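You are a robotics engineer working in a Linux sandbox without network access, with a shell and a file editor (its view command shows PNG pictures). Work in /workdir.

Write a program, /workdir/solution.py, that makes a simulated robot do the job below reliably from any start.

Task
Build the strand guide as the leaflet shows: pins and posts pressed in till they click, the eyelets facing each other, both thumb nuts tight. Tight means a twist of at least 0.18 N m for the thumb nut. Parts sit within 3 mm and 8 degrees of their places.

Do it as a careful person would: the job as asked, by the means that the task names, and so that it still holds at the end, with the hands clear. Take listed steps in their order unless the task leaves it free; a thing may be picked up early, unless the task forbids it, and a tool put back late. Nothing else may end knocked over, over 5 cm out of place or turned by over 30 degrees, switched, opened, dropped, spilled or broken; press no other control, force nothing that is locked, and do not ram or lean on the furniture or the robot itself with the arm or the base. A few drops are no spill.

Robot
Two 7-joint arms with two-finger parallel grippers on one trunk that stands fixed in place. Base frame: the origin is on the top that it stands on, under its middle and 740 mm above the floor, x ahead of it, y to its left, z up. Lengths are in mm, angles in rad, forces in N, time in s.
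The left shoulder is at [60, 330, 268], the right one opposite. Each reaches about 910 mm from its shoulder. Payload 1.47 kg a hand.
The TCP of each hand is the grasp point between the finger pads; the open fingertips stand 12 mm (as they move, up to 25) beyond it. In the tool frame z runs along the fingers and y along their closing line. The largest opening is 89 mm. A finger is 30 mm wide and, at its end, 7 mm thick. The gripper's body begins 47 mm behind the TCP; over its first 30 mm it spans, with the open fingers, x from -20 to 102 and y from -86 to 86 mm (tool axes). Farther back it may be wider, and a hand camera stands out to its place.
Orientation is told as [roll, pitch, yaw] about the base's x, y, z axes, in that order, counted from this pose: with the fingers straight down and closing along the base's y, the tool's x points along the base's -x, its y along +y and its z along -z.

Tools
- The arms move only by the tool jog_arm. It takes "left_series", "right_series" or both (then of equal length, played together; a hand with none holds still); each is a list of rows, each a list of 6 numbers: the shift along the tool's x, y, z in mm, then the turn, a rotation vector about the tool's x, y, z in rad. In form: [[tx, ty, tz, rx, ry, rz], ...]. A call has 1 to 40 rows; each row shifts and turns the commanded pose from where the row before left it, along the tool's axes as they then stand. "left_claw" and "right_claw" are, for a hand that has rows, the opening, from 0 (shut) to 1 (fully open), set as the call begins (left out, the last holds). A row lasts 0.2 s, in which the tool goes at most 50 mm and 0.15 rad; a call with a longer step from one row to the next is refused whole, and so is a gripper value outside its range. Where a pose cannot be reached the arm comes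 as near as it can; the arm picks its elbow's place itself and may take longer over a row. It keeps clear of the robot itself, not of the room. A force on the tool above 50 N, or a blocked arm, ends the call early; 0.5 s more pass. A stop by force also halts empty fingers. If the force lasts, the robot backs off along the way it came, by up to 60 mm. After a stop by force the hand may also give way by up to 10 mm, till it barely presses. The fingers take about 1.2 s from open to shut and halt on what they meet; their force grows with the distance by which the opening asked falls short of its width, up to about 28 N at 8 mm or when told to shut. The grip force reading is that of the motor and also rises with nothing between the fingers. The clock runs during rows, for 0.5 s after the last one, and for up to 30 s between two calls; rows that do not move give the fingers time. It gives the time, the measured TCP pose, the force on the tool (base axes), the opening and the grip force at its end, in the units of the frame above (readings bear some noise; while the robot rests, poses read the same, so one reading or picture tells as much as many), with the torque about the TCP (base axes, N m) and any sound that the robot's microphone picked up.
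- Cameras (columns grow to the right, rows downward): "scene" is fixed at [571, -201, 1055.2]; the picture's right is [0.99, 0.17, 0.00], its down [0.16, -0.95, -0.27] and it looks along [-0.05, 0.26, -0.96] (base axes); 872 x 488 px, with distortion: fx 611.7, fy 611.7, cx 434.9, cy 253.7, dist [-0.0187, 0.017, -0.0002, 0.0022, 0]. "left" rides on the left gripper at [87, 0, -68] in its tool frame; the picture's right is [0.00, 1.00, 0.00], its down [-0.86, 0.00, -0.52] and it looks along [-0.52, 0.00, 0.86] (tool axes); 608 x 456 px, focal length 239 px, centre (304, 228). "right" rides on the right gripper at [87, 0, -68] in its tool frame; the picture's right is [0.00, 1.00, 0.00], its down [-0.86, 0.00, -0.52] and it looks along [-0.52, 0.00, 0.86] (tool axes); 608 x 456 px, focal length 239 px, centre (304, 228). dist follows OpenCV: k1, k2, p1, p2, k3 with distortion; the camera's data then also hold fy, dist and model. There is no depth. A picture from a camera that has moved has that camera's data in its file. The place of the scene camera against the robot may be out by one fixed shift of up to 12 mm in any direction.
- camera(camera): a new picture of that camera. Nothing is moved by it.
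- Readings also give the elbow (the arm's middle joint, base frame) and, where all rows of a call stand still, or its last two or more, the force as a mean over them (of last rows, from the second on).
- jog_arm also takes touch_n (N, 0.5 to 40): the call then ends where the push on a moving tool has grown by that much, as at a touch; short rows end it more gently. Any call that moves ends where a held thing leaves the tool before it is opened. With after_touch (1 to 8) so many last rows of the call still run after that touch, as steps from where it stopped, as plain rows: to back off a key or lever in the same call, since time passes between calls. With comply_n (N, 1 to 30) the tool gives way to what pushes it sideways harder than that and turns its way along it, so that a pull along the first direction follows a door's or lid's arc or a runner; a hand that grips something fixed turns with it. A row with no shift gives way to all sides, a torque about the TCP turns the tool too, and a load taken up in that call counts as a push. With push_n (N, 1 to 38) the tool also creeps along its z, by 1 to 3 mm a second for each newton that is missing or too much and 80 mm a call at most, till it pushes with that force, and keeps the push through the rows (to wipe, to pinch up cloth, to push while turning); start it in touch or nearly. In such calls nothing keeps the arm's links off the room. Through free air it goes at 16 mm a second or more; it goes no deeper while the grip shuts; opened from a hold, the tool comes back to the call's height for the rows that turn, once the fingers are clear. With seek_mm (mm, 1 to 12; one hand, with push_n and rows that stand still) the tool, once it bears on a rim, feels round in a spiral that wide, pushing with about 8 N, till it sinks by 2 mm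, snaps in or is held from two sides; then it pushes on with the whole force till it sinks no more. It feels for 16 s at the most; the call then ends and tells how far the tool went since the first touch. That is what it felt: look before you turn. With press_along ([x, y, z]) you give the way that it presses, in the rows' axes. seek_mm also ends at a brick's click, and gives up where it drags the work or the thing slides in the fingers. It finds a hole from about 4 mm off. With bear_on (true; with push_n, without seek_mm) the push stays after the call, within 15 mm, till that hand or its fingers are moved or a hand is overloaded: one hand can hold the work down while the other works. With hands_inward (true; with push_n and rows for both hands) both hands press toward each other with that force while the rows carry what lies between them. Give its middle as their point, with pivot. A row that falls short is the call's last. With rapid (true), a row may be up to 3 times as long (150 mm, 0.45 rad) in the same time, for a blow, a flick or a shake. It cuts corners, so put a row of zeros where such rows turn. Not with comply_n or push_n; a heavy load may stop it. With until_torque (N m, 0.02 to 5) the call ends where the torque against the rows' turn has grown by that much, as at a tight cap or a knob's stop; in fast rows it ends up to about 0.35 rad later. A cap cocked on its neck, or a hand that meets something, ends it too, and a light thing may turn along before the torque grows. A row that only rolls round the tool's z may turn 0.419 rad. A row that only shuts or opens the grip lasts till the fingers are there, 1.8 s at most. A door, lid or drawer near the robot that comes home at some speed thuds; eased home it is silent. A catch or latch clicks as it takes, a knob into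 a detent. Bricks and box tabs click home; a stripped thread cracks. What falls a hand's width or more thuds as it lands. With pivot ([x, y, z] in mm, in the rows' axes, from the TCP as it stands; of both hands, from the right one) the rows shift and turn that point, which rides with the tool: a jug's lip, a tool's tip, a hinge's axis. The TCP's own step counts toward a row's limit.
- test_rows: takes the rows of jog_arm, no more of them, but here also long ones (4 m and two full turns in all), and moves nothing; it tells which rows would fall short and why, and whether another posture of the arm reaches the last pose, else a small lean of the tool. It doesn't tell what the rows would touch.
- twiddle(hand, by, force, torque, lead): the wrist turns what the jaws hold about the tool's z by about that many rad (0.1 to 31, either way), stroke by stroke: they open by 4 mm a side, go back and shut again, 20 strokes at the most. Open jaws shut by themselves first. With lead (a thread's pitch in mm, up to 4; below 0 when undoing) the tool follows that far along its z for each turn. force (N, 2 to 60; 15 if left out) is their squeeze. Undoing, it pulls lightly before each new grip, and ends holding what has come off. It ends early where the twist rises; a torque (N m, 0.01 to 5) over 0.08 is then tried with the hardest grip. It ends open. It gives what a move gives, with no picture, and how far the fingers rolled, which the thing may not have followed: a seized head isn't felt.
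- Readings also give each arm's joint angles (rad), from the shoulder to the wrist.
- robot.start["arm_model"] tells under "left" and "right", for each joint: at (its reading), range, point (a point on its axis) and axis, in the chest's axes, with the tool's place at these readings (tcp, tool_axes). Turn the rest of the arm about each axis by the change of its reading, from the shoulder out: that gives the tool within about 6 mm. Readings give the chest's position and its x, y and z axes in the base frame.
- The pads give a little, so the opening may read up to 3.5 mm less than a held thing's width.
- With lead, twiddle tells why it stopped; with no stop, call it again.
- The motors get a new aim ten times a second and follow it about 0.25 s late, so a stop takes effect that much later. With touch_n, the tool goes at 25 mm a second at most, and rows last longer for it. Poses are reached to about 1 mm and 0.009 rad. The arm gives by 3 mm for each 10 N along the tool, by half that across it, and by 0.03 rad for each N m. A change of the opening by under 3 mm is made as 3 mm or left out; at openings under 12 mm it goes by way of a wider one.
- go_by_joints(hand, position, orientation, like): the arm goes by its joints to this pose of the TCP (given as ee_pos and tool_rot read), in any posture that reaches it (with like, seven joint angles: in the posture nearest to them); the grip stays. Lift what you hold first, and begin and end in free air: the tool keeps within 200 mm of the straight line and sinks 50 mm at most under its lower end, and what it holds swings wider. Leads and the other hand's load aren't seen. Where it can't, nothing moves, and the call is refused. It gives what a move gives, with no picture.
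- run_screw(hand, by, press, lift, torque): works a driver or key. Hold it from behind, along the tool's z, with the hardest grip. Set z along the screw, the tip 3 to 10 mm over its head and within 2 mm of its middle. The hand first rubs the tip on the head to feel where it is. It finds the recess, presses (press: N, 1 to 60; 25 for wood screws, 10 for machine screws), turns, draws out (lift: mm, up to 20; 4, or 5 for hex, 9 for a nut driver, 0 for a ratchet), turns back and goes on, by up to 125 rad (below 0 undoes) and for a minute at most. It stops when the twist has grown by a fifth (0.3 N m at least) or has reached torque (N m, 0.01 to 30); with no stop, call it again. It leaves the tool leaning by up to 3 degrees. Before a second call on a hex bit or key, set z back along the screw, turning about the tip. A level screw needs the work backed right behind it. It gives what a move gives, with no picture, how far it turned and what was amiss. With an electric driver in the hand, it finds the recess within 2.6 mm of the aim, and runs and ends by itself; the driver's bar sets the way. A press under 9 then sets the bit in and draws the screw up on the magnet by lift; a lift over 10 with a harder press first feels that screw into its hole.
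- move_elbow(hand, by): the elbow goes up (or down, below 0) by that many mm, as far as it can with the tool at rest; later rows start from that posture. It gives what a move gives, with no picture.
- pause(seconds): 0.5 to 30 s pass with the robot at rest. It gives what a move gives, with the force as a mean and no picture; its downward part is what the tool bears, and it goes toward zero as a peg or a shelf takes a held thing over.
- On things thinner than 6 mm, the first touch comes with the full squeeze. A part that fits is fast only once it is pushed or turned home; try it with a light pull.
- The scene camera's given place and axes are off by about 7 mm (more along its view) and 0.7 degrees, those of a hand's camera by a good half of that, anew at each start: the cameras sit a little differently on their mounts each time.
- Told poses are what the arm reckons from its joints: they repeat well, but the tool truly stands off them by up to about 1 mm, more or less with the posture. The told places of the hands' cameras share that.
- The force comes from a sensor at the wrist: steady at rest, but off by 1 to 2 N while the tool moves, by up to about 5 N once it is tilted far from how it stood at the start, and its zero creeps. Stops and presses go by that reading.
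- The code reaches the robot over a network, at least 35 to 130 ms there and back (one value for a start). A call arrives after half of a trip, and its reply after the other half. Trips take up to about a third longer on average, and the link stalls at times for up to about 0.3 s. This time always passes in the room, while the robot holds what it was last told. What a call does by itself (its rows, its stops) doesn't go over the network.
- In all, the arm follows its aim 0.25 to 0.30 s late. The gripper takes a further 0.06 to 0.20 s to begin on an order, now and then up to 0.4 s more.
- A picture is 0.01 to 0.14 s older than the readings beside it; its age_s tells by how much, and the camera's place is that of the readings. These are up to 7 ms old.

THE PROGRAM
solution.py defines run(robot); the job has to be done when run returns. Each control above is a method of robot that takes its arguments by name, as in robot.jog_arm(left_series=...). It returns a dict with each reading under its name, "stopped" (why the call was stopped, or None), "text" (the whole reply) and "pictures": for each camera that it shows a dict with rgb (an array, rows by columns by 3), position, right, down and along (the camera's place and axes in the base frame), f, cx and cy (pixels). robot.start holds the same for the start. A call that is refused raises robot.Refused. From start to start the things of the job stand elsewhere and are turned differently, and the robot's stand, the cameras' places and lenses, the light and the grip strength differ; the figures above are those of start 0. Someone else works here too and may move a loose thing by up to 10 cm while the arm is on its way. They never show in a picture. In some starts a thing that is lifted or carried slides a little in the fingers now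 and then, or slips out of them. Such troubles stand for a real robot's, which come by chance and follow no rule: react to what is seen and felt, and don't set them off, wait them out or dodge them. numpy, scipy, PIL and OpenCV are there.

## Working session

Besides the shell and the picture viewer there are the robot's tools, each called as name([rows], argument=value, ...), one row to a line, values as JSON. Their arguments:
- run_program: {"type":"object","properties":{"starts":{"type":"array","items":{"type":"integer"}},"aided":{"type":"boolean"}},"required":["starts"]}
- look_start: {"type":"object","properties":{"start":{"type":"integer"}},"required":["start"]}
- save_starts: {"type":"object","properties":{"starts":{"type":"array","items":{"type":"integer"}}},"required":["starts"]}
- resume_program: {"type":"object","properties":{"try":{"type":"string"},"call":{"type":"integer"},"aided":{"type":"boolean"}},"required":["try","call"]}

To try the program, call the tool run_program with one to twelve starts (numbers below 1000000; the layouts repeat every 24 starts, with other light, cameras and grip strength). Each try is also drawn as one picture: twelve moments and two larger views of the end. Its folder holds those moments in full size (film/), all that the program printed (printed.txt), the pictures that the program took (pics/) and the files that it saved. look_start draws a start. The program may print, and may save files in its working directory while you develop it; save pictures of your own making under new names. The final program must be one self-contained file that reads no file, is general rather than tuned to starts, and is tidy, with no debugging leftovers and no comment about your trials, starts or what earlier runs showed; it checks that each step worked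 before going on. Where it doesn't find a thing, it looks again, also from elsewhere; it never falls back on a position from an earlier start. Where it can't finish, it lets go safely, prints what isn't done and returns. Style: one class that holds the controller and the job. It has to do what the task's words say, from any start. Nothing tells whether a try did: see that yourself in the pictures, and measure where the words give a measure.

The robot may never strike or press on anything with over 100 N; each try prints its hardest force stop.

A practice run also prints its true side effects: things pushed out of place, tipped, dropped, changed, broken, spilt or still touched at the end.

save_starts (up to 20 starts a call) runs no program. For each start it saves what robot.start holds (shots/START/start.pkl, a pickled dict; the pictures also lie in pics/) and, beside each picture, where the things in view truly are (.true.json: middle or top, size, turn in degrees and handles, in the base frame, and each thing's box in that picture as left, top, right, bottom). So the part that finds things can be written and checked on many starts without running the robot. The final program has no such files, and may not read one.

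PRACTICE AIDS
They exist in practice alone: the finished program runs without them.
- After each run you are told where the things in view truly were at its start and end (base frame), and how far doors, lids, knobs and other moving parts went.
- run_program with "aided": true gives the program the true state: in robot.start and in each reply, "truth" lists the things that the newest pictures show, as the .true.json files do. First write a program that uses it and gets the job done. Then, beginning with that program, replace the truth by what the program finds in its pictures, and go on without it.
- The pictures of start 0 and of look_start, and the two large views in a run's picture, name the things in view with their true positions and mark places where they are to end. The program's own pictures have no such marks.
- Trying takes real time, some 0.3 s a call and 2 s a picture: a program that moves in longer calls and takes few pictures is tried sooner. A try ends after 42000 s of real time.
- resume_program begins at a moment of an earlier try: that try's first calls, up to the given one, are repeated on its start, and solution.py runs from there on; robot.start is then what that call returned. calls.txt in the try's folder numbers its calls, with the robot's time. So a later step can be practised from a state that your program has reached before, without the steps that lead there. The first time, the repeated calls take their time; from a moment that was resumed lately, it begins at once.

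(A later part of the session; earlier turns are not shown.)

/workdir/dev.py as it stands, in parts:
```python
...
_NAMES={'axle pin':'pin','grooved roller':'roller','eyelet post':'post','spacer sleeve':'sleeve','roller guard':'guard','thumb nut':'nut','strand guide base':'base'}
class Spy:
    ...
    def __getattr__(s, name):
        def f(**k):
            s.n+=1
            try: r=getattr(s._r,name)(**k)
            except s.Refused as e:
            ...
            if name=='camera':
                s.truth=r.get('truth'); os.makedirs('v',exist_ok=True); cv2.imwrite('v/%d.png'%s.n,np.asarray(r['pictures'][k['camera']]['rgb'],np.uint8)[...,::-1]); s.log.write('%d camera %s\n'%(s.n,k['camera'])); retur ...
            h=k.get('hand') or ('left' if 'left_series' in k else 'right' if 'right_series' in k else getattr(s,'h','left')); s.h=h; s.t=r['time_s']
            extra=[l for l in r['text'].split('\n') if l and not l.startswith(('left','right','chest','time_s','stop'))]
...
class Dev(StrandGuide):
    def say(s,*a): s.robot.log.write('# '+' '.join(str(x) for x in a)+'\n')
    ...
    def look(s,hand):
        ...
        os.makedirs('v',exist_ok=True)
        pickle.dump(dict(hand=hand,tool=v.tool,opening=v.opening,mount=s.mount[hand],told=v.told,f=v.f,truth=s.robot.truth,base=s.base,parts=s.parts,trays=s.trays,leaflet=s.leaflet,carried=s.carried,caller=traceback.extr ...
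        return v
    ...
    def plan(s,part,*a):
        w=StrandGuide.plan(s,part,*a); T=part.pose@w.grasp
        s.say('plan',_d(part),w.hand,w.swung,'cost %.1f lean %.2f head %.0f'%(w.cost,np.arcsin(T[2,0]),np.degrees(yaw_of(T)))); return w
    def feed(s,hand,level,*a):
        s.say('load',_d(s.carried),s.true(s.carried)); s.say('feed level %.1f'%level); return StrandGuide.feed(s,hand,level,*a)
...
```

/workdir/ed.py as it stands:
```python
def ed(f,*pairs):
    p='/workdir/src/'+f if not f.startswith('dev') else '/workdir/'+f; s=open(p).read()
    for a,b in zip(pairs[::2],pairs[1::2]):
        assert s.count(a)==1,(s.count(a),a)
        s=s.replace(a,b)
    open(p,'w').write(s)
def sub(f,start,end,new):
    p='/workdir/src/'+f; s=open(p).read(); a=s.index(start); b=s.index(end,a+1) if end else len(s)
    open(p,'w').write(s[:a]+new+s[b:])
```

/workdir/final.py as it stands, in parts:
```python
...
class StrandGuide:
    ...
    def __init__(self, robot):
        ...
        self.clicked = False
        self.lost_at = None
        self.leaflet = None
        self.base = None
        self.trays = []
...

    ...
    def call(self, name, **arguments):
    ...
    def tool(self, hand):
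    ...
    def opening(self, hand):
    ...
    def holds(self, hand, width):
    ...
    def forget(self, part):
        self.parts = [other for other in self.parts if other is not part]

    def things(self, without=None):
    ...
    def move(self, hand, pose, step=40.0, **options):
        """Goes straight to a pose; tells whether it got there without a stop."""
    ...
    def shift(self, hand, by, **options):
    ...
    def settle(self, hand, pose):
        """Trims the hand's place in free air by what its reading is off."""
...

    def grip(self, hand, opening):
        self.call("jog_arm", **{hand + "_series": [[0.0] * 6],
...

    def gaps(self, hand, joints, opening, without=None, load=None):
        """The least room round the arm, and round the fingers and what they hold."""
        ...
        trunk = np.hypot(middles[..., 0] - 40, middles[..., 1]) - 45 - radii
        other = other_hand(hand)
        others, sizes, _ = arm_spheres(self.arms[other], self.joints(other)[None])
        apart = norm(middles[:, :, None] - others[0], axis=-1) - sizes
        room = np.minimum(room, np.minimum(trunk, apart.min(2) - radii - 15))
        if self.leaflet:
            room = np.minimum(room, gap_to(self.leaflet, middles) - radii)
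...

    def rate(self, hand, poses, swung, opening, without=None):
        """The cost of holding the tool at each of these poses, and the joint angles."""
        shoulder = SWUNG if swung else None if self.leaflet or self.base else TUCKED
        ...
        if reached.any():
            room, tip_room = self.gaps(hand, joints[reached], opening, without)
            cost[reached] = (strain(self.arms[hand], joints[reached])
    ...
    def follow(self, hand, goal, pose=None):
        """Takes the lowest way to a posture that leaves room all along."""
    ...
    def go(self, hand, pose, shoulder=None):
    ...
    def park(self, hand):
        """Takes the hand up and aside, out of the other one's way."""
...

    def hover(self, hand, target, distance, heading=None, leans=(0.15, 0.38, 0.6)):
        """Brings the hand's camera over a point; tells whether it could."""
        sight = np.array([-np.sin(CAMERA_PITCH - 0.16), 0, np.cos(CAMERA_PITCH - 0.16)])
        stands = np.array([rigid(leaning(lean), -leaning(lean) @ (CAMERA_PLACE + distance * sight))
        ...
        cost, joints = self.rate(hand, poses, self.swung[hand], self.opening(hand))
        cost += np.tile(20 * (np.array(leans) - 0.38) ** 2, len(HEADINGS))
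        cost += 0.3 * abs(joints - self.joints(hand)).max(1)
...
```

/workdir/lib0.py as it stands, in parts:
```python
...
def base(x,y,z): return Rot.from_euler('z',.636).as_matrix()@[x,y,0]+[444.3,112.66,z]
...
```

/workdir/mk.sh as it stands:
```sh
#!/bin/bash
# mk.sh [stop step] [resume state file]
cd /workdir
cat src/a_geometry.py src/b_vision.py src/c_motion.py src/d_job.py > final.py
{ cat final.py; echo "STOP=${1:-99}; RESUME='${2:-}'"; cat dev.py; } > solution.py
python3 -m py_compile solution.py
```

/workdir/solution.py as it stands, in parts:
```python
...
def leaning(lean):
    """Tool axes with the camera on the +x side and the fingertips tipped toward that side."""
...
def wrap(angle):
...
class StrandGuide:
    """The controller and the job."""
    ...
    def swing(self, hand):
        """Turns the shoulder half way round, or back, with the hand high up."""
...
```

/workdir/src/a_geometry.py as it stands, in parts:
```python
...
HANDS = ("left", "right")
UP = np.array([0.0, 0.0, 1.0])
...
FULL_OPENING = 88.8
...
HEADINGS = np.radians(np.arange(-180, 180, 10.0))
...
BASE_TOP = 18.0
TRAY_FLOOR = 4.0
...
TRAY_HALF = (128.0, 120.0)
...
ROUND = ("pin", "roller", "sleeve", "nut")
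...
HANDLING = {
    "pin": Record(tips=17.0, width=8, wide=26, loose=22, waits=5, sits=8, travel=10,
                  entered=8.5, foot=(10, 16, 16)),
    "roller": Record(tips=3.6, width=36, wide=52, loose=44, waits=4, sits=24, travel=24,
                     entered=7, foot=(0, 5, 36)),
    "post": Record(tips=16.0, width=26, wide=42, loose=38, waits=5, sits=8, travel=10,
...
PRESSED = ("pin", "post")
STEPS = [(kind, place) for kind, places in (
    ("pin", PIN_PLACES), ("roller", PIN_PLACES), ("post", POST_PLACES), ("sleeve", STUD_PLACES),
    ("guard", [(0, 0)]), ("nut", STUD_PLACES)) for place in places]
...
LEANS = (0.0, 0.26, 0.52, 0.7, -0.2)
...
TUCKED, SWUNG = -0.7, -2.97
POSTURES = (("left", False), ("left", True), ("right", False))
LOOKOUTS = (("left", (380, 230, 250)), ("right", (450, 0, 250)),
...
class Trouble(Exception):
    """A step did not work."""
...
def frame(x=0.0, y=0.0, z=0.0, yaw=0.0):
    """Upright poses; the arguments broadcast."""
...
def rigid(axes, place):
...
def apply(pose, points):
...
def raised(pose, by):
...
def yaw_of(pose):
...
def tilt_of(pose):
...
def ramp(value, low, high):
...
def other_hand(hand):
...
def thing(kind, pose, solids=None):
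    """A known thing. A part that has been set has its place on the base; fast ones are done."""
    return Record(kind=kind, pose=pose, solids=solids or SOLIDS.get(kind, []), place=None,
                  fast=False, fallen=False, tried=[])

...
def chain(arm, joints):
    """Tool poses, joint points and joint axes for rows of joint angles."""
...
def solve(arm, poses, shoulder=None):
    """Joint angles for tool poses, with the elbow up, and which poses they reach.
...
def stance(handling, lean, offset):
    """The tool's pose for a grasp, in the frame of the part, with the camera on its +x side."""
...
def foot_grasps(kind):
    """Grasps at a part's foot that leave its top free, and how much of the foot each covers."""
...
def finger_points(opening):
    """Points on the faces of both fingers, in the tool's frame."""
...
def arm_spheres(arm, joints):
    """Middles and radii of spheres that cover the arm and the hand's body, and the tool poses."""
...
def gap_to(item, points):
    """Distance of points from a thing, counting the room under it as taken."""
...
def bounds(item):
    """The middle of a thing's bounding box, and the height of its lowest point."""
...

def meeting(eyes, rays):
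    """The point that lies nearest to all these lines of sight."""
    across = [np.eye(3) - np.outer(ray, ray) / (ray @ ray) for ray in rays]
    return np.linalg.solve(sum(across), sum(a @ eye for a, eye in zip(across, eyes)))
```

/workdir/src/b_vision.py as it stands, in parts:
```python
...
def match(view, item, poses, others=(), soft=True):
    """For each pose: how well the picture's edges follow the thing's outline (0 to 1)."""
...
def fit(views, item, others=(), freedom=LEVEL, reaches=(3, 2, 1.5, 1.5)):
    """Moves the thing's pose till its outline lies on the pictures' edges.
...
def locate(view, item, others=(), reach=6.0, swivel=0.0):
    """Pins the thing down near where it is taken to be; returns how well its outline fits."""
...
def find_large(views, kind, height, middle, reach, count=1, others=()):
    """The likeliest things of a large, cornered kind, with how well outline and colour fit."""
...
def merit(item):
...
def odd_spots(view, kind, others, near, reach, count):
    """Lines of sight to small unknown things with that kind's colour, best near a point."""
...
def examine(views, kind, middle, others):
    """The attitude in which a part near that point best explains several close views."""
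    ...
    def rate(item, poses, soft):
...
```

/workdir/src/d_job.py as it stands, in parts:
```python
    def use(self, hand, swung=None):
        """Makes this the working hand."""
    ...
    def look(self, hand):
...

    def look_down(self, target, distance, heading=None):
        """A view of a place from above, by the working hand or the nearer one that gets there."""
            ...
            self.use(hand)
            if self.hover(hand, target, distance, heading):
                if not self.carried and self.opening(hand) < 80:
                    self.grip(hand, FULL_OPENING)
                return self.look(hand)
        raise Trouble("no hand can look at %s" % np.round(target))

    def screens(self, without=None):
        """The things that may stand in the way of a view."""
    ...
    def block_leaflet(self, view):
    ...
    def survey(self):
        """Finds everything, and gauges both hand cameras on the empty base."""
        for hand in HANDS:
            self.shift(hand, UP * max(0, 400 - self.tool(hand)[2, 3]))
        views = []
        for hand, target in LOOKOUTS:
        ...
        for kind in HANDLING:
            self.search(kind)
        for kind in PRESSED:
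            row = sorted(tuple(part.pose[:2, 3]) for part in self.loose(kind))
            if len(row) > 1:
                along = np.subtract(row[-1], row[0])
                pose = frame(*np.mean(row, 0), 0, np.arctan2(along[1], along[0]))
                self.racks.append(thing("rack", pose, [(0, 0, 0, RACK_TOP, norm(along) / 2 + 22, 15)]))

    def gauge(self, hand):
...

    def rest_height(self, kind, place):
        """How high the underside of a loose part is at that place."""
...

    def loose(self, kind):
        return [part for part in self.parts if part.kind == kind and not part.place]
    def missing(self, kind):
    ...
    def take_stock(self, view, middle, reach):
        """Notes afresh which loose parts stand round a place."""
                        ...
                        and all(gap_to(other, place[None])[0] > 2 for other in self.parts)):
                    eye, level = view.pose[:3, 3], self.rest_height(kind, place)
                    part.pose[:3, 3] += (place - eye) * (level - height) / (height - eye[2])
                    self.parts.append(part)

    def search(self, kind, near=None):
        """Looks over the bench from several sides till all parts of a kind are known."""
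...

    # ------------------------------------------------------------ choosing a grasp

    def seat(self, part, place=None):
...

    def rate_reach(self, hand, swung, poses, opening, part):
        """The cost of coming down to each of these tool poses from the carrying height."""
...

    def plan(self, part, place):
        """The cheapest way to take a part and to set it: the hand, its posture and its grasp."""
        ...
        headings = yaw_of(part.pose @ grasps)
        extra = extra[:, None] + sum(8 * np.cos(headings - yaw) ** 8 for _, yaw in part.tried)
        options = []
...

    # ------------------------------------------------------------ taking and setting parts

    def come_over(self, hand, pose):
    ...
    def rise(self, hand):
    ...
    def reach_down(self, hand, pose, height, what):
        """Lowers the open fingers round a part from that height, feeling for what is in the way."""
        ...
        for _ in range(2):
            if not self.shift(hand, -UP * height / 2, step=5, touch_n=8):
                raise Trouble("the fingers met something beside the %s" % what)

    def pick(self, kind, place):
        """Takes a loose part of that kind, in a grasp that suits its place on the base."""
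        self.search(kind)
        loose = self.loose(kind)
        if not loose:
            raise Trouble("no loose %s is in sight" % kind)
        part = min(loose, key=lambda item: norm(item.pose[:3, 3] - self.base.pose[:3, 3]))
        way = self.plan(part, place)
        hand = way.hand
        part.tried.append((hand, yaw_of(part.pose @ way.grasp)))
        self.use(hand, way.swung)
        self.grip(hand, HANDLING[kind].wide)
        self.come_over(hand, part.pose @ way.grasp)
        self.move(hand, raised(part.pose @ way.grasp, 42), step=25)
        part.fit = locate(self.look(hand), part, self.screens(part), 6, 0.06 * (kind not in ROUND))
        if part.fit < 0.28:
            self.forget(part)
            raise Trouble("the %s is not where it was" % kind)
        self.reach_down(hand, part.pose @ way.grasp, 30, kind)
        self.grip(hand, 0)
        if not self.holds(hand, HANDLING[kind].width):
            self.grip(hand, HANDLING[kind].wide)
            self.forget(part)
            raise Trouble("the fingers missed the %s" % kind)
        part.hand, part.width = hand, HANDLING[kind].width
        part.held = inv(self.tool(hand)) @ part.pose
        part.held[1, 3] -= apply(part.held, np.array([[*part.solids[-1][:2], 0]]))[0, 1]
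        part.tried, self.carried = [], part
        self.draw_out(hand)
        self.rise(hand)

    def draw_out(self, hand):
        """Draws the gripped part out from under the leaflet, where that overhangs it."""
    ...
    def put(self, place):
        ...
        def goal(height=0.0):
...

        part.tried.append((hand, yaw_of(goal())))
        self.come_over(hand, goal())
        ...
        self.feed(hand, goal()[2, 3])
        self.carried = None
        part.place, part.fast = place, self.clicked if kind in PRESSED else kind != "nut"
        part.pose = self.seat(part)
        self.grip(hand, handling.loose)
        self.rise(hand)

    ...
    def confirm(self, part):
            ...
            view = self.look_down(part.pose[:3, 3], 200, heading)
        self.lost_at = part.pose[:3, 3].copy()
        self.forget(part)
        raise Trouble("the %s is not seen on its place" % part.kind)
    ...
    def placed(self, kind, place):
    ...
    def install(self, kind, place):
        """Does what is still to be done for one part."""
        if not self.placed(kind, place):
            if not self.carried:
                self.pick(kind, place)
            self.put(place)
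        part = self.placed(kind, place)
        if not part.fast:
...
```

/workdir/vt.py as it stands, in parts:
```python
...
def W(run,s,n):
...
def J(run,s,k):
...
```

```bash
cd /workdir; python3 - <<'EOF'
from ed import *
ed('a_geometry.py','''def meeting(eyes, rays):
    """The point that lies nearest to all these lines of sight."""
    across = [np.eye(3) - np.outer(ray, ray) / (ray @ ray) for ray in rays]
    return np.linalg.solve(sum(across), sum(a @ eye for a, eye in zip(across, eyes)))
''','''def meeting(sights, guess):
    """The point near a guess where lines of sight, each an eye and a ray, come together."""
    weights = [np.eye(3) - np.outer(ray, ray) / (ray @ ray) for _, ray in sights] + [np.eye(3) / 30]
    points = [eye for eye, _ in sights] + [guess]
    return np.linalg.solve(sum(weights), sum(w @ point for w, point in zip(weights, points)))
''',
'''fast=False, fallen=False, tried=[])''','''fast=False, stray=False, by_foot=False, tried=[])''',
'''POSTURES = (''','''MEETING_PLACES = [(430, -40, 220), (520, 0, 260), (450, 40, 340)]
POSTURES = (''')
ed('c_motion.py',
'''            self.carried = None
            self.forget(part)
            self.aim = {hand: self.tool(hand) for hand in HANDS}
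            self.lost_at = self.aim[part.hand][:3, 3].copy()
''','''            self.carried, part.stray, part.pose = None, True, self.tool(part.hand)
            self.forget(part)
            self.aim = {hand: self.tool(hand) for hand in HANDS}
''',
'''        self.parts = [other for other in self.parts if other is not part]
''','''        """Strikes a part off the list; one that may have fallen is sought where it last was."""
        self.parts = [other for other in self.parts if other is not part]
        if part.stray or part.place:
            self.lost_at = part.pose[:3, 3] * (1, 1, 0)
''',
'''    def grip(self, hand, opening):''','''    def back_off(self, hand, by):
        self.shift(hand, -by * self.aim[hand][:3, 2], step=15)

    def grip(self, hand, opening):''',
'''heading=None, leans=(0.15, 0.38, 0.6)):
        """Brings the hand's camera over a point; tells whether it could."""
''','''heading=None, liked_lean=0.38):
        """Brings the hand's camera over a point; tells whether it could."""
        leans = np.array([-0.2, 0.0, 0.15, 0.38, 0.6])
''',
'''        cost += np.tile(20 * (np.array(leans) - 0.38) ** 2, len(HEADINGS))''','''        cost += np.tile(20 * (leans - liked_lean) ** 2, len(HEADINGS))''')
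ed('d_job.py',
'''    def look_down(self, target, distance, heading=None):''','''    def look_down(self, target, distance, heading=None, liked_lean=0.38):''',
'''            if self.hover(hand, target, distance, heading):
                if not self.carried and self.opening(hand) < 80:
                    self.grip(hand, FULL_OPENING)
                return self.look(hand)
''','''            if not self.carried and self.opening(hand) < 80:
                self.grip(hand, FULL_OPENING)
            if self.hover(hand, target, distance, heading, liked_lean):
                return self.look(hand)
''',
'''        self.lost_at = part.pose[:3, 3].copy()
''','',
'''                    eye, level = view.pose[:3, 3], self.rest_height(kind, place)
''','''                    eye, level = view.pose[:3, 3], self.ground(place)
                    level = height if level == TRAY_FLOOR else level
''',
'''        self.search(kind)
        loose = self.loose(kind)''','''        loose = self.loose(kind)''',
'''        part = min(loose, key=lambda item: norm(item.pose[:3, 3] - self.base.pose[:3, 3]))
        way = self.plan(part, place)
        hand = way.hand
''','''        part = min(loose, key=lambda item: (not item.stray, norm((item.pose - self.base.pose)[:, 3])))
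        way = self.plan(part, place)
        hand, level = way.hand, tilt_of(part.pose) < 0.01
''',
'''        self.grip(hand, HANDLING[kind].wide)
        self.come_over(hand, part.pose @ way.grasp)
        self.move(hand, raised(part.pose @ way.grasp, 42), step=25)
        part.fit = locate(self.look(hand), part, self.screens(part), 6, 0.06 * (kind not in ROUND))
        if part.fit < 0.28:
            self.forget(part)
            raise Trouble("the %s is not where it was" % kind)
        self.reach_down(hand, part.pose @ way.grasp, 30, kind)
        self.grip(hand, 0)
        if not self.holds(hand, HANDLING[kind].width):
            self.grip(hand, HANDLING[kind].wide)
            self.forget(part)
            raise Trouble("the fingers missed the %s" % kind)
        part.hand, part.width = hand, HANDLING[kind].width
        part.held = inv(self.tool(hand)) @ part.pose
        part.held[1, 3] -= apply(part.held, np.array([[*part.solids[-1][:2], 0]]))[0, 1]
        part.tried, self.carried = [], part
        self.draw_out(hand)
        self.rise(hand)
''','''        self.grip(hand, way.wide)
        self.come_over(hand, part.pose @ way.grasp)
        self.move(hand, raised(part.pose @ way.grasp, 42), step=25)
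        try:
            swivel = 0.06 * (kind not in ROUND)
            if level and locate(self.look(hand), part, self.screens(part), 6, swivel) < 0.25:
                raise Trouble("the %s is not where it was" % kind)
            self.reach_down(hand, part.pose @ way.grasp, 30, kind)
            self.grasp(hand, part, way.width, way.wide)
        except Trouble:
            if part.stray or self.aim[hand][2, 3] > 0:
                self.forget(part)
            raise
        part.by_foot = way.by_foot
        self.draw_out(hand)
        self.rise(hand)

    def grasp(self, hand, part, width, wide):
        """Shuts the fingers on a part, and notes how it sits in them."""
        self.grip(hand, 0)
        if not self.holds(hand, width):
            self.grip(hand, wide)
            raise Trouble("the fingers missed the %s" % part.kind)
        part.hand, part.width, part.tried = hand, width, []
        part.held = inv(self.tool(hand)) @ part.pose
        part.held[1, 3] -= apply(part.held, np.array([[*part.solids[-1][:2], 0]]))[0, 1]
        self.carried = part

    def plan_meeting(self, part):
        """The joint angles in which the hand with a part meets the other, and the other's grasp."""
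        giver, taker, handling = part.hand, other_hand(part.hand), HANDLING[part.kind]
        spin = 0 if part.kind == "post" else np.arctan2(-part.held[1, 0], part.held[1, 1])
        height = max(0, handling.foot[1] + 3.5 - handling.tips)
        grasps = frame(z=height, yaw=spin + np.array([0, np.pi])) @ stance(handling, 0, 0)
        turns = Rotation.random(500, random_state=0).as_matrix()
        poses = np.array([rigid(axes, place) for axes in turns for place in MEETING_PLACES
                          if axes[2, 2] > -0.3])
        cost, joints = self.rate(giver, poses @ inv(part.held), False, part.width, part)
        middles, radii, _ = arm_spheres(self.arms[giver], joints)
        options = []
        for grasp in grasps:
            reach, postures = self.rate(taker, poses @ grasp, False, handling.wide, part, alone=True)
            others = arm_spheres(self.arms[taker], postures)[0]
            apart = norm(middles[:, :, None] - others[:, None], axis=-1) - radii - radii[:, None]
            total = cost + reach + 20 * ramp(apart.min((1, 2)), 50, 0) + 0.01 * poses[:, 2, 3]
            options.append(Record(cost=total.min(), joints=joints[total.argmin()], grasp=grasp))
        return min(options, key=lambda option: option.cost)

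    def hand_over(self):
        """Passes a part that is held by its foot to the other hand, which takes it upright."""
        part = self.carried
        giver, taker, handling = part.hand, other_hand(part.hand), HANDLING[part.kind]
        self.use(taker, False)
        self.grip(taker, handling.wide)
        self.use(giver, False)
        way = self.plan_meeting(part)
        if not self.follow(giver, way.joints):
            raise Trouble("the hands cannot meet")
        self.call("pause", seconds=0.5)
        part.pose = self.tool(giver) @ part.held
        pose = part.pose @ way.grasp
        if not self.go(taker, pose @ frame(z=-90)):
            raise Trouble("the hands cannot meet")
        self.move(taker, pose @ frame(z=-35), step=15)
        self.settle(taker, pose @ frame(z=-35))
        self.shift(taker, 35 * pose[:3, 2], step=4, touch_n=6)
        if norm(self.tool(taker)[:3, 3] - pose[:3, 3]) > 4:
            raise Trouble("the hands cannot meet")
        wide = part.width + 16
        self.grasp(taker, part, handling.width, handling.wide)
        part.by_foot = False
        self.grip(giver, wide)
        self.withdraw()
        self.park(giver)

    def withdraw(self):
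        """Takes the hands apart and up from the work."""
        if norm((self.aim["left"] - self.aim["right"])[:, 3]) < 200:
            for hand in sorted(HANDS, key=lambda hand: self.aim[hand][2, 2], reverse=True):
                self.back_off(hand, 70)
        for hand in HANDS:
            self.rise(hand)
''',
'''            if part.stray or self.aim[hand][2, 3] > 0:
                self.forget(part)
            raise
''','''            self.forget(part)
            self.shunned += part.tried[-1:]
            raise
''',
'''        if not self.placed(kind, place):
            if not self.carried:
                self.pick(kind, place)
            self.put(place)
''','''        self.search(kind)
        if not self.placed(kind, place):
            if not self.carried:
                self.pick(kind, place)
            if self.carried.by_foot:
                self.hand_over()
            self.put(place)
''',
'''                    for hand in HANDS:
                        self.rise(hand)
                    view =''','''                    self.withdraw()
                    view =''',
'''            if not self.shift(hand, -UP * height / 2, step=5, touch_n=8):
                raise Trouble("the fingers met something beside the %s" % what)
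''','''            if not self.shift(hand, -UP * height / 2, step=5, touch_n=8):
                if self.tool(hand)[2, 3] > pose[2, 3] + 2.5:
                    raise Trouble("the fingers met something beside the %s" % what)
                self.shift(hand, UP)
''')
sub('d_job.py','    def rest_height(','    def loose(','''    def ground(self, place):
        """The height of the table, a tray's floor or the base at a place."""
        for tray in self.trays:
            if (abs(apply(inv(tray.pose), place[None])[0, :2]) < TRAY_HALF).all():
                return TRAY_FLOOR
        return BASE_TOP if gap_to(self.base, place[None] * (1, 1, 0))[0] < 0 else 0.0

''')
sub('d_job.py','    def search(','    # ------------------------------------------------------------ choosing','''    def search(self, kind):
        """Looks over the bench from several sides till all parts of a kind are known."""
        near, dismissed = self.lost_at, []
        places = [item.pose[:3, 3] for item in self.trays + [self.base]]
        if near is not None:
            places = [near] + sorted(places, key=lambda place: norm(place - near))
        for heading, place in product((None, 0.0, 2.1, -2.1), places):
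            if not self.missing(kind):
                break
            view = self.look_down(place, 300, heading)
            if near is None:
                self.take_stock(view, place, 230)
            if self.missing(kind):
                self.find_stray(view, kind, place, dismissed)
        self.lost_at = None

    def find_stray(self, view, kind, near, dismissed):
        """Looks closely at what may be a fallen part, till one is found."""
        self.block_leaflet(view)
        eye, guards = view.pose[:3, 3], []
        if kind == "guard":
            for height in (2, 20, 40):
                guards += find_large([view], kind, height, near, 200, 1, self.screens())
            rays = [guard.pose[:3, 3] - eye for guard in sorted(guards, key=merit)[-1:]]
        else:
            rays = odd_spots(view, kind, self.things(), near + 15 * UP, 120, 2)
        for ray in rays:
            spot = near
            for _ in range(2):
                spot = eye + ray * (self.ground(spot) + 14 - eye[2]) / ray[2]
            if norm(spot - near) < 260 and all(norm(spot - other) > 15 for other in dismissed):
                part = self.inspect(kind, spot, guards)
                if part:
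                    return self.adopt(part)
                dismissed.append(spot)

    def inspect(self, kind, spot, guards):
        """How a part of that kind lies at a spot, seen from three sides; None where none does."""
        views = []
        try:
            for heading in (0.0, 2.1, -2.1):
                views.append(self.look_down(spot, 220 if guards else 165, heading, -0.15))
                self.block_leaflet(views[-1])
        except Trouble:
            if len(views) < 2:
                return None
        if guards:
            options = [examine_guard(views, guard, self.screens()) for guard in guards]
        else:
            sights = [(view.pose[:3, 3], ray) for view in views
                      for ray in odd_spots(view, kind, self.things(), spot, 25, 1)]
            options = examine(views, kind, meeting(sights, spot), self.screens())

        def likelihood(item):
            middle, lowest = bounds(item)
            return merit(item) - 0.04 * max(self.ground(middle) - 1.5 - lowest, 0)

        part = max(options, key=likelihood)
        part.hand = views[-1].hand
        return part if part.fit > 0.15 and part.colour > 0.6 else None

    def adopt(self, part):
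        """Lists a part that was found again: loose, or fallen onto a free place of its kind."""
        middle, lowest = bounds(part)
        if abs(lowest - self.ground(middle)) < 3:
            part.pose = raised(part.pose, self.ground(middle) - lowest)
        part.stray = True
        for kind, place in STEPS:
            if kind == part.kind and not self.placed(kind, place):
                offset = inv(self.seat(part, place)) @ part.pose
                aligned = kind in ROUND or abs(offset[1, 0]) < 0.15
                if (norm(offset[:2, 3]) < 3 and offset[2, 3] < HANDLING[kind].entered
                        and tilt_of(offset) < 0.15 and aligned):
                    self.seat_part(part, place, False)
        self.parts.append(part)

''')
sub('d_job.py','    def plan(','    # ------------------------------------------------------------ taking','''    def rate_take(self, hand, swung, part, grasps, width, wide):
        """The cost of taking a part in each of these grasps."""
        poses = part.pose @ grasps
        slope = abs(poses[:, 2, 1])
        lowest = apply(poses, finger_points(width))[..., 2].min(1) - self.ground(bounds(part)[0])
        cost = 40 * slope ** 2 + 4 * np.maximum(2 - lowest, 0) + 3 * (swung != self.swung[hand])
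        cost += 0.01 * abs(part.pose[1, 3] - self.arms[hand].point[0, 1])
        for name, yaw in self.tried:
            cost += 2 * (name == hand) + 8 * np.cos(yaw_of(poses) - yaw) ** 8
        fair = (slope < 0.4) & (poses[:, 2, 2] < -0.6) & (lowest > -3)
        cost[~fair] = 1000
        if fair.any():
            cost[fair] += self.rate_reach(hand, swung, poses[fair], wide, part)[0]
        return cost

    def plan(self, part, place):
        """The cheapest way to take a part and to set it: the hand, its posture and its grasp."""
        handling = HANDLING[part.kind]
        stances = list(product(LEANS, (0, -4, 4) if part.kind == "roller" else (0,)))
        turns = np.array([0, np.pi]) if part.kind == "post" else HEADINGS
        axis = frame(*part.solids[-1][:2])
        grasps = np.vstack([axis @ frame(yaw=turns) @ stance(handling, *s) for s in stances])
        extra = [3 * abs(lean) + 6 * lean ** 2 + 0.1 * abs(offset) for lean, offset in stances]
        options = []
        for hand, swung in POSTURES:
            cost = self.rate_take(hand, swung, part, grasps, handling.width, handling.wide)
            put = self.rate_reach(hand, swung, self.seat(part, place) @ grasps, handling.loose, part)[0]
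            if part.kind != "guard":
                put = np.repeat(put.reshape(len(stances), -1).min(1), len(turns))
            cost += put + np.repeat(extra, len(turns))
            options.append(Record(cost=cost.min(), hand=hand, swung=swung, grasp=grasps[cost.argmin()],
                                  width=handling.width, wide=handling.wide, by_foot=False))
        if handling.foot and tilt_of(part.pose) > 0.6:
            options += self.plan_by_foot(part)
        return min(options, key=lambda option: option.cost)

    def plan_by_foot(self, part):
        """Ways to take a fallen part by its foot, so that the other hand can take it over."""
        grasps, shares = foot_grasps(part.kind)
        turns = np.arange(4) * np.pi / 2 if part.kind == "post" else HEADINGS
        grasps = (frame(yaw=turns)[:, None] @ grasps).reshape(-1, 4, 4)
        width = HANDLING[part.kind].foot[2]
        extra = 15 + 12 * (1 - np.tile(shares, len(turns))) + 4 * (1 + (part.pose @ grasps)[:, 2, 2])
        options = []
        for (hand, swung), wide in product(POSTURES, (width + 16, width + 9)):
            cost = self.rate_take(hand, swung, part, grasps, width, wide) + extra - wide / 4 + width / 4
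            options.append(Record(cost=cost.min(), hand=hand, swung=swung, grasp=grasps[cost.argmin()],
                                  width=width, wide=wide, by_foot=True))
        return options

''')
ed('d_job.py',
'''        part.tried.append((hand, yaw_of(part.pose @ way.grasp)))
''','''        self.tried.append((hand, yaw_of(part.pose @ way.grasp)))
''',
'''            self.forget(part)
            self.shunned += part.tried[-1:]
''','''            self.forget(part)
''',
'part.hand, part.width, part.tried = hand, width, []','part.hand, part.width, self.tried = hand, width, []',
'for _, yaw in part.tried)','for _, yaw in self.tried)',
'part.tried.append((hand, yaw_of(goal())))','self.tried.append((hand, yaw_of(goal())))',
'''        self.carried = None
        part.place, part.fast = place, self.clicked if kind in PRESSED else kind != "nut"
        part.pose = self.seat(part)
''','''        self.carried, self.tried = None, []
        self.seat_part(part, place, self.clicked)
''',
'''    def rate_reach(''','''    def seat_part(self, part, place, clicked):
        part.place = place
        part.fast = clicked if part.kind in PRESSED else part.kind != "nut"
        part.pose = self.seat(part)

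    def rate_reach(''')
ed('a_geometry.py',', by_foot=False, tried=[])',', by_foot=False)')
ed('c_motion.py','''        self.lost_at = None
''','''        self.lost_at = None
        self.tried = []
''',
'''            self.forget(part)
            self.aim =''','''            self.forget(part)
            self.tried = []
            self.aim =''',
'''    def gaps(self, hand, joints, opening, without=None, load=None):''','''    def gaps(self, hand, joints, opening, without=None, load=None, alone=False):''',
'''        other = other_hand(hand)
        others, sizes, _ = arm_spheres(self.arms[other], self.joints(other)[None])
        apart = norm(middles[:, :, None] - others[0], axis=-1) - sizes
        room = np.minimum(room, np.minimum(trunk, apart.min(2) - radii - 15))
''','''        room = np.minimum(room, trunk)
        if not alone:
            other = other_hand(hand)
            others, sizes, _ = arm_spheres(self.arms[other], self.joints(other)[None])
            apart = norm(middles[:, :, None] - others[0], axis=-1) - sizes
            room = np.minimum(room, apart.min(2) - radii - 15)
''',
'''swung, opening, without=None):
        """The cost of holding''','''swung, opening, without=None, alone=False):
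        """The cost of holding''',
'self.gaps(hand, joints[reached], opening, without)','self.gaps(hand, joints[reached], opening, without, alone=alone)')
s=open('src/b_vision.py').read()
s=s.rstrip('\n')+'''


def examine_guard(views, rough, others):
    """The pose of a fallen guard that best explains several views, from a rough, level one."""
    options = [thing("guard", raised(rough.pose, by)) for by in (-6, 0, 6)]
    for guard in options:
        fit(views, guard, others, (10, 10, 10, 0.15, 0.15, 0.1), (10, 8, 6, 4, 3, 2, 1.5, 1.5))
        guard.fit = np.mean([match(view, guard, guard.pose[None], others, False) for view in views])
        guard.colour = 1.0
    return max(options, key=merit)


'''
open('src/b_vision.py','w').write(s)
EOF
./mk.sh; python3 -m pyflakes final.py 2>/dev/null | head; grep -n "tried" src/*.py
```

```text
src/c_motion.py:20:        self.tried = []
src/c_motion.py:36:            self.tried = []
src/d_job.py:270:        for name, yaw in self.tried:
src/d_job.py:341:        self.tried.append((hand, yaw_of(part.pose @ way.grasp)))
src/d_job.py:365:        part.hand, part.width, self.tried = hand, width, []
src/d_job.py:449:        cost += sum(3 * np.cos((yaw_of(poses) - yaw) / 2) ** 16 for _, yaw in self.tried)
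src/d_job.py:455:        self.tried.append((hand, yaw_of(goal())))
src/d_job.py:462:        self.carried, self.tried = None, []
```

```bash
cd /workdir; python3 - <<'EOF'
s=open('dev.py').read()
s=s.replace("    def feed(s,hand",'''    def inspect(s,kind,spot,guards):
        n=s.robot.n; s.nviews=[]; p=StrandGuide.inspect(s,kind,spot,guards)
        T=[t for t in s.robot.truth or [] if _NAMES.get(t['name'])==kind and norm(t['centre']-spot)<45]
        t=min(T,key=lambda t:norm(t['centre']-spot)) if T else None
        s.say('stray',kind,spot,p and 'tilt %.0f fit %.2f col %.2f'%(np.degrees(tilt_of(p.pose)),p.fit,p.colour),t and 'true tilt %s'%t['tilt'],t and p and 'err (%.1f %.1f %.1f)'%tuple(bounds(p)[0]-t['centre']))
        s.say('INSPECT',json.dumps([kind,n,s.nviews,spot.tolist(),t and t['centre'],t and t['tilt'],t and t['yaw']])); return p
    def plan_meeting(s,part):
        w=StrandGuide.plan_meeting(s,part); s.say('meet cost %.1f'%w.cost,np.round(w.joints,2).tolist()); return w
    def feed(s,hand''')
s=s.replace("        os.makedirs('v',exist_ok=True)\n        pickle","        os.makedirs('v',exist_ok=True); getattr(s,'nviews',[]).append(s.robot.n)\n        pickle")
s=s.replace("trays=s.trays,leaflet","trays=s.trays,racks=s.racks,leaflet")
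s=s.replace("np.degrees(yaw_of(T)))); return w","np.degrees(yaw_of(T))),'FOOT' if w.by_foot else ''); return w")
open('dev.py','w').write(s)
open('tmp/dropper.py','w').write('''
def put(s,place):
    part=s.carried; k=STEPS.index((part.kind,place)); done=s.__dict__.setdefault('dropped',set())
    if k in DROPS and k not in done:
        done.add(k); h=part.hand; rng=np.random.default_rng(int(s.base.pose[0,3])*100+k)
        a=s.tool(h)[:3,3]; b=s.seat(part,place)[:3,3]; w=a+(b-a)*rng.uniform(0,1)
        lean=rng.uniform(0.1,0.9) if part.kind!='guard' else np.arcsin(s.aim[h][2,0])+rng.uniform(-.1,.1)
        poses=frame(*w[:2],130,HEADINGS)@rigid(leaning(lean),0)
        c,_=s.rate(h,poses,s.swung[h],30,part); c=c+(5*abs(wrap(HEADINGS-yaw_of(s.aim[h]))) if part.kind=='guard' else rng.uniform(0,2,len(c)))
        s.go(h,poses[c.argmin()]); s.say('dropping',part.kind)
        s.call('jog_arm',**{h+'_series':[[3,4,0,0,0,0]]*4,h+'_claw':1.0})
    StrandGuide.put(s,place)
Dev.put=put
_insist=Dev.insist
def insist(s,kind,place):
    if STEPS.index((kind,place)) in SKIP: return
    _insist(s,kind,place)
Dev.insist=insist
''')
EOF
./mk.sh 5; echo "DROPS=range(5); SKIP=()" >> solution.py; cat tmp/dropper.py >> solution.py
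```

```text
(no output)
```

run_program(starts=[13,16], aided=true)

```text
start 13: the program ran to its end; ended at 448 s after 276 calls; force stops 0; side effects: sg pin2 is still touched; picture: runs/030_start13/film.png
truly, at the start (base frame, mm): strand guide base middle [446.0, 162.0, 29.0], turned 45.0 degrees; grooved roller middle [271.0, -292.0, 11.0], turned 33.0 degrees; grooved roller middle [338.0, -248.0, 11.0], turned 33.0 degrees; grooved roller middle [405.0, -204.0, 11.0], turned 33.0 degrees; grooved roller middle [263.0, -208.0, 11.0], turned 33.0 degrees; grooved roller middle [330.0, -164.0, 11.0], turned 33.0 degrees; spacer sleeve middle [787.0, 215.0, 15.0], turned 54.0 degrees; spacer sleeve middle [825.0, 267.0, 15.0], turned 54.0 degrees; roller guard middle [682.0, 331.0, 33.0], turned 54.0 degrees; axle pin middle [164.0, -166.0, 25.0], turned 33.0 degrees; axle pin middle [205.0, -138.0, 25.0], turned 33.0 degrees; axle pin middle [247.0, -111.0, 25.0], turned 33.0 degrees; axle pin middle [289.0, -83.0, 25.0], turned 33.0 degrees; axle pin middle [331.0, -56.0, 25.0], turned 33.0 degrees; eyelet post middle [733.0, 251.0, 22.0], turned 54.0 degrees; thumb nut middle [742.0, 170.0, 12.0], turned 54.0 degrees
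truly, at the end (base frame, mm): strand guide base middle [446.0, 162.0, 29.0], turned 45.0 degrees; grooved roller middle [271.0, -293.0, 11.0], turned 33.0 degrees; grooved roller middle [338.0, -249.0, 11.0], turned 33.0 degrees; grooved roller middle [405.0, -205.0, 11.0], turned 33.0 degrees; grooved roller middle [263.0, -208.0, 11.0], turned 33.0 degrees; grooved roller middle [330.0, -164.0, 11.0], turned 33.0 degrees; spacer sleeve middle [787.0, 215.0, 15.0], turned 54.0 degrees; spacer sleeve middle [825.0, 267.0, 15.0], turned 54.0 degrees; roller guard middle [682.0, 331.0, 33.0], turned 54.0 degrees; axle pin middle [164.0, -166.0, 25.0], turned 33.0 degrees; axle pin middle [205.0, -138.0, 25.0], turned 33.0 degrees; axle pin middle [549.0, 437.0, 426.0], turned -102.0 degrees; axle pin middle [349.0, 202.0, 7.0], turned 170.0 degrees; axle pin middle [455.0, 195.0, 28.0], turned 39.0 degrees; eyelet post middle [733.0, 251.0, 22.0], turned 54.0 degrees; thumb nut middle [742.0, 170.0, 12.0], turned 54.0 degrees
Setback: the pin has left the fingers.
Setback: the pin has left the fingers.
Setback: the pin has left the fingers.
Setback: the hands cannot meet.
Setback: the hands cannot meet.
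Setback: the hands cannot meet.
Setback: the hands cannot meet.
Setback: the hands cannot meet.
Stopped: the pin could not be set. Not done: pin, pin, pin, roller, roller, roller, roller, roller, post, post, sleeve, sleeve, guard, nut, nut.
t=448 calls=276

start 16: the program ran to its end; ended at 230 s after 137 calls; force stops 0; side effects: sg pin4 is still touched; picture: runs/030_start16/film.png
truly, at the start (base frame, mm): strand guide base middle [456.0, 134.0, 29.0], turned 36.0 degrees; grooved roller middle [269.0, -296.0, 11.0], turned 34.0 degrees; grooved roller middle [335.0, -252.0, 11.0], turned 34.0 degrees; grooved roller middle [401.0, -207.0, 11.0], turned 34.0 degrees; grooved roller middle [260.0, -212.0, 11.0], turned 34.0 degrees; grooved roller middle [326.0, -167.0, 11.0], turned 34.0 degrees; spacer sleeve middle [767.0, 197.0, 15.0], turned 34.0 degrees; spacer sleeve middle [820.0, 233.0, 15.0], turned 34.0 degrees; roller guard middle [708.0, 342.0, 33.0], turned 34.0 degrees; axle pin middle [160.0, -170.0, 25.0], turned 34.0 degrees; axle pin middle [202.0, -143.0, 25.0], turned 34.0 degrees; axle pin middle [243.0, -115.0, 25.0], turned 34.0 degrees; axle pin middle [285.0, -87.0, 25.0], turned 34.0 degrees; axle pin middle [326.0, -59.0, 25.0], turned 34.0 degrees; eyelet post middle [729.0, 249.0, 22.0], turned 34.0 degrees; thumb nut middle [710.0, 170.0, 12.0], turned 34.0 degrees
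truly, at the end (base frame, mm): strand guide base middle [456.0, 134.0, 29.0], turned 36.0 degrees; grooved roller middle [269.0, -296.0, 11.0], turned 34.0 degrees; grooved roller middle [335.0, -252.0, 11.0], turned 34.0 degrees; grooved roller middle [401.0, -207.0, 11.0], turned 34.0 degrees; grooved roller middle [260.0, -212.0, 11.0], turned 34.0 degrees; grooved roller middle [326.0, -167.0, 11.0], turned 34.0 degrees; spacer sleeve middle [767.0, 197.0, 15.0], turned 34.0 degrees; spacer sleeve middle [820.0, 233.0, 15.0], turned 34.0 degrees; roller guard middle [708.0, 342.0, 33.0], turned 34.0 degrees; axle pin middle [160.0, -171.0, 25.0], turned 34.0 degrees; axle pin middle [202.0, -143.0, 25.0], turned 34.0 degrees; axle pin middle [243.0, -115.0, 25.0], turned 34.0 degrees; axle pin middle [285.0, -87.0, 25.0], turned 34.0 degrees; axle pin middle [550.0, 436.0, 421.0], turned 123.0 degrees; eyelet post middle [729.0, 249.0, 22.0], turned 34.0 degrees; thumb nut middle [710.0, 170.0, 12.0], turned 34.0 degrees
Setback: the pin has left the fingers.
Setback: the hands cannot meet.
Setback: the hands cannot meet.
Setback: the hands cannot meet.
Setback: the hands cannot meet.
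Setback: the hands cannot meet.
Stopped: the pin could not be set. Not done: pin, pin, pin, pin, pin, roller, roller, roller, roller, roller, post, post, sleeve, sleeve, guard, nut, nut.
t=230 calls=137
```

```bash
cd /workdir; grep -h "stray" runs/030_*/log.txt; awk '/# dropping/,0' runs/030_start16/log.txt | grep -v "pause\|INSPECT" | cut -c1-210 | sed -n '13,52p'; echo; grep -A12 "meet cost" runs/030_start13/log.txt | grep -v pause | head -14 | cut -c1-210
```

```text
# stray pin [397.2  79.7  32. ] tilt 0 fit 0.42 col 1.00 true tilt 0 err (-0.4 0.1 -0.3)
# stray pin [345.9  -6.6  14. ] tilt 62 fit 0.33 col 0.91 true tilt 62 err (0.3 0.5 -0.3)
# stray pin [487.8  75.6  14. ] tilt 103 fit 0.28 col 0.81 true tilt 100 err (-2.4 -0.3 0.7)
# stray pin [393.8  54.8  32. ] tilt 99 fit 0.27 col 1.00 true tilt 100 err (-0.9 -1.1 1.6)
72 camera left
73 127s go_by l  [398.1  47.6 120.2] F[-0.3 -0.5  0.3] w88.8 [0.68, -0.04, -0.0, 2.48, 0.15, 0.52, 2.65]  
75 camera left
76 133s go_by l  [398.3  61.7 120.4] F[-0.2 -0.3  0.2] w88.8 [0.64, 0.06, 0.11, 2.3, -0.27, 0.85, -1.15]  
78 camera left
# stray pin [393.8  54.8  32. ] tilt 99 fit 0.27 col 1.00 true tilt 100 err (-0.9 -1.1 1.6)
# plan pin(384.4 52.9 28.4 179.9° f0.27) left False cost 15.3 lean 0.16 head -175 FOOT
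79 140s jog_a l {'claw': 0.36} [398.3  61.9 120.3] F[-0.2 -0.3  0.2] w32.0   
80 142s go_by l  [388.7  52.8 129.5] F[ 0.2 -0.4  0.3] w32.0 [0.52, 0.09, 0.14, 2.21, 0.1, 0.96, -2.46]  
82 144s jog_a l  [388.2  53.   91.7] F[ 0.1 -0.4  0.5] w32.0   
83 145s jog_a l  [388.8  52.7  80. ] F[ 0.  -0.6  0.7] w32.0   
84 146s jog_a l {'touch': 8} [388.8  52.4  64.5] F[ 0.  -0.4  0.6] w32.0 [0.63, 0.22, 0.03, 2.26, 0.13, 0.78, -2.49]  
85 148s jog_a l {'touch': 8} [389.1  52.8  49.7] F[ 0.  -0.5  0.6] w32.0 [0.63, 0.26, 0.04, 2.27, 0.13, 0.75, -2.49]  
86 149s jog_a l {'claw': 0.0} [389.1  52.8  49.6] F[-0.2 -0.5  0.7] w16.0   
87 151s jog_a l  [389.5  52.3 131. ] F[-0.1 -0.5  0.2] w16.0   
88 154s go_by l  [559.7 429.9 450.5] F[-0.5 -0.5 -0.1] w16.0 [0.53, 0.01, -0.84, 1.46, 0.24, 1.49, -0.91]  
90 156s jog_a r {'claw': 0.29} [ 559.7 -430.3  449.9] F[ 0.2  0.7 -0.2] w25.6   
# meet cost 2.8 [0.99, -0.04, -0.0, 2.21, -0.87, 0.81, -1.78]
91 160s go_by l  [416.8 -41.5 237.7] F[-0.7 -0.1 -0.6] w15.6 [1.0, -0.04, -0.01, 2.21, -0.86, 0.81, -1.79]  
# TROUBLE the hands cannot meet
93 162s jog_a l  [417.2 -41.2 238.1] F[-0.7 -0.2 -0.4] w15.6   
94 162s jog_a r  [ 559.7 -430.2  449.9] F[ 0.2  0.5 -0.3] w25.6   
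95 166s go_by l  [401.1 134.7 184.4] F[-0.5 -0.3 -0.1] w15.6 [0.59, -0.4, 0.0, 2.67, -0.39, 0.58, 0.88]  
97 camera left
# base True base(455.6 134.2 0.0 35.6° f0.41) true-est [ 0.4 -0.2  0. ] tilt 0 yaw 36.0
98 170s go_by l  [560.2 430.3 449.9] F[-0.4 -0.3 -0.1] w15.6 [0.6, 0.0, -0.91, 1.47, 0.24, 1.48, -0.91]  
100 172s jog_a r {'claw': 0.29} [ 559.7 -430.3  449.9] F[ 0.   0.6 -0.2] w25.6   
# meet cost 2.8 [0.99, -0.04, -0.0, 2.21, -0.87, 0.81, -1.78]
101 175s go_by l  [417.7 -41.5 237. ] F[-0.6 -0.3 -0.4] w15.6 [1.04, -0.04, -0.05, 2.21, -0.87, 0.82, -1.78]  
# TROUBLE the hands cannot meet
103 177s jog_a l  [418.  -41.2 237.2] F[-0.6 -0.2 -0.3] w15.6   
104 178s jog_a r  [ 559.6 -430.3  449.9] F[ 0.3  0.6 -0.3] w25.6   
105 182s go_by l  [400.5 134.1 184.6] F[-0.5 -0.3 -0.2] w15.6 [0.57, -0.4, 0.02, 2.67, -0.37, 0.58, 0.87]  
107 camera left
# base True base(455.7 134.2 0.0 35.6° f0.41) true-est [ 0.3 -0.2  0. ] tilt 0 yaw 36.0
108 186s go_by l  [559.8 430.4 450.4] F[-0.3 -0.3 -0.1] w15.6 [0.58, 0.0, -0.89, 1.47, 0.24, 1.48, -0.91]  
110 188s jog_a r {'claw': 0.29} [ 559.7 -430.3  449.9] F[ 0.1  0.5 -0.2] w25.6   
# meet cost 2.8 [0.99, -0.04, -0.0, 2.21, -0.87, 0.81, -1.78]
111 191s go_by l  [417.  -41.7 237.4] F[-0.6 -0.1 -0.5] w15.6 [1.05, -0.04, -0.05, 2.21, -0.87, 0.82, -1.78]  
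# TROUBLE the hands cannot meet

# meet cost 2.8 [0.99, -0.03, -0.0, 2.21, -0.88, 0.81, -1.78]
229 381s go_by l  [419.8 -41.7 235.1] F[-0.1  0.3 -0.1] w15.9 [1.02, -0.03, -0.04, 2.21, -0.88, 0.81, -1.78]  
# TROUBLE the hands cannot meet
231 383s jog_a l  [420.1 -41.4 235.3] F[-0.2  0.3 -0.1] w15.9   
232 384s jog_a r  [ 560.5 -429.9  449.7] F[-0.4  0.4  0.2] w26.1   
233 387s go_by l  [397.8 189.8 184.7] F[-0.1  0.3 -0.3] w15.9 [0.38, -0.55, -0.0, 2.82, 0.1, 0.5, -0.22]  
235 camera left
# base True base(445.5 161.9 0.0 44.9° f0.38) true-est [0.5 0.1 0. ] tilt 0 yaw 45.0
236 391s go_by l  [560.  429.9 449.9] F[ 0.   0.4 -0.3] w15.9 [0.6, 0.01, -0.91, 1.46, 0.25, 1.49, -0.91]  
238 392s jog_a r {'claw': 0.29} [ 560.5 -429.9  449.7] F[-0.2  0.3  0.2] w26.1   
# meet cost 2.8 [0.99, -0.03, -0.0, 2.21, -0.88, 0.81, -1.78]
239 396s go_by l  [419.2 -42.2 235.1] F[-0.1  0.3 -0.1] w15.9 [1.04, -0.03, -0.04, 2.21, -0.87, 0.81, -1.78]  
# TROUBLE the hands cannot meet
241 398s jog_a l  [419.6 -41.7 235.3] F[ 0.1  0.3 -0.2] w15.9   
```

```bash
cd /workdir; python3 - <<'EOF'
from vt import *
j=J('030',16,0); v=W('030',16,97); part=v.d.carried; j.parts=v.d.parts; j.carried=part
j.state['right_joint angles']=[-0.494, 0.007, 0.185, 1.463, 0.237, 1.489, -0.909]
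t=time.time(); w=j.plan_meeting(part); print(time.time()-t,w.cost,w.joints)
T=chain(j.arms['left'],w.joints[None])[0][0]; P=T@part.held; pose=P@w.grasp
print(T,P,pose,sep='\n')
for z in (0,-35,-60,-90): print(solve(j.arms['right'],(pose@frame(z=z))[None]))
EOF
```

```text
0.4487271308898926 2.774676604308376 [ 0.99 -0.04 -0.    2.21 -0.87  0.81 -1.78]
[[ -0.77   0.14   0.63 417.32]
 [  0.22   0.97   0.05 -41.37]
 [ -0.61   0.18  -0.78 237.59]
 [  0.     0.     0.     1.  ]]
[[  0.63   0.14   0.76 430.  ]
 [  0.05   0.97  -0.22 -40.  ]
 [ -0.77   0.18   0.61 220.  ]
 [  0.     0.     0.     1.  ]]
[[  0.63  -0.14  -0.76 463.86]
 [  0.05  -0.97   0.22 -49.8 ]
 [ -0.77  -0.18  -0.61 246.95]
 [  0.     0.     0.     1.  ]]
(array([[0.34, 0.68, 0.  , 1.16, 0.54, 2.05, 0.45]]), array([ True]))
(array([[0.3 , 0.82, 0.  , 0.89, 0.57, 2.19, 0.51]]), array([ True]))
(array([[0.27, 1.04, 0.  , 0.5 , 0.64, 2.37, 0.63]]), array([False]))
(array([[0.24, 1.12, 0.  , 0.5 , 0.71, 2.44, 0.71]]), array([False]))
```

```bash
cd /workdir; python3 - <<'EOF'
from ed import *
ed('d_job.py','''            reach, postures = self.rate(taker, poses @ grasp, False, handling.wide, part, alone=True)
            others = arm_spheres(self.arms[taker], postures)[0]
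''','''            for back in (frame(z=-90), frame()):
                reach, postures = self.rate(taker, poses @ grasp @ back, False, 50, part, alone=True)
                total = total + reach
            others = arm_spheres(self.arms[taker], postures)[0]
''',
'''        for grasp in grasps:
            for back''','''        for grasp in grasps:
            total = cost + 0.01 * poses[:, 2, 3]
            for back''',
'''            total = cost + reach + 20 * ramp(apart.min((1, 2)), 50, 0) + 0.01 * poses[:, 2, 3]
''','''            total += 20 * ramp(apart.min((1, 2)), 50, 0)
''',
'Rotation.random(500,','Rotation.random(1000,',
'''        self.use(taker, False)
        self.grip(taker, handling.wide)
        self.use(giver, False)
''','''        self.park(taker)
        if self.swung["left"]:
            self.swing("left")
            self.park(taker)
        self.grip(taker, handling.wide)
''')
EOF
./mk.sh 5; echo "DROPS=range(5); SKIP=()" >> solution.py; cat tmp/dropper.py >> solution.py
```

```text
(no output)
```

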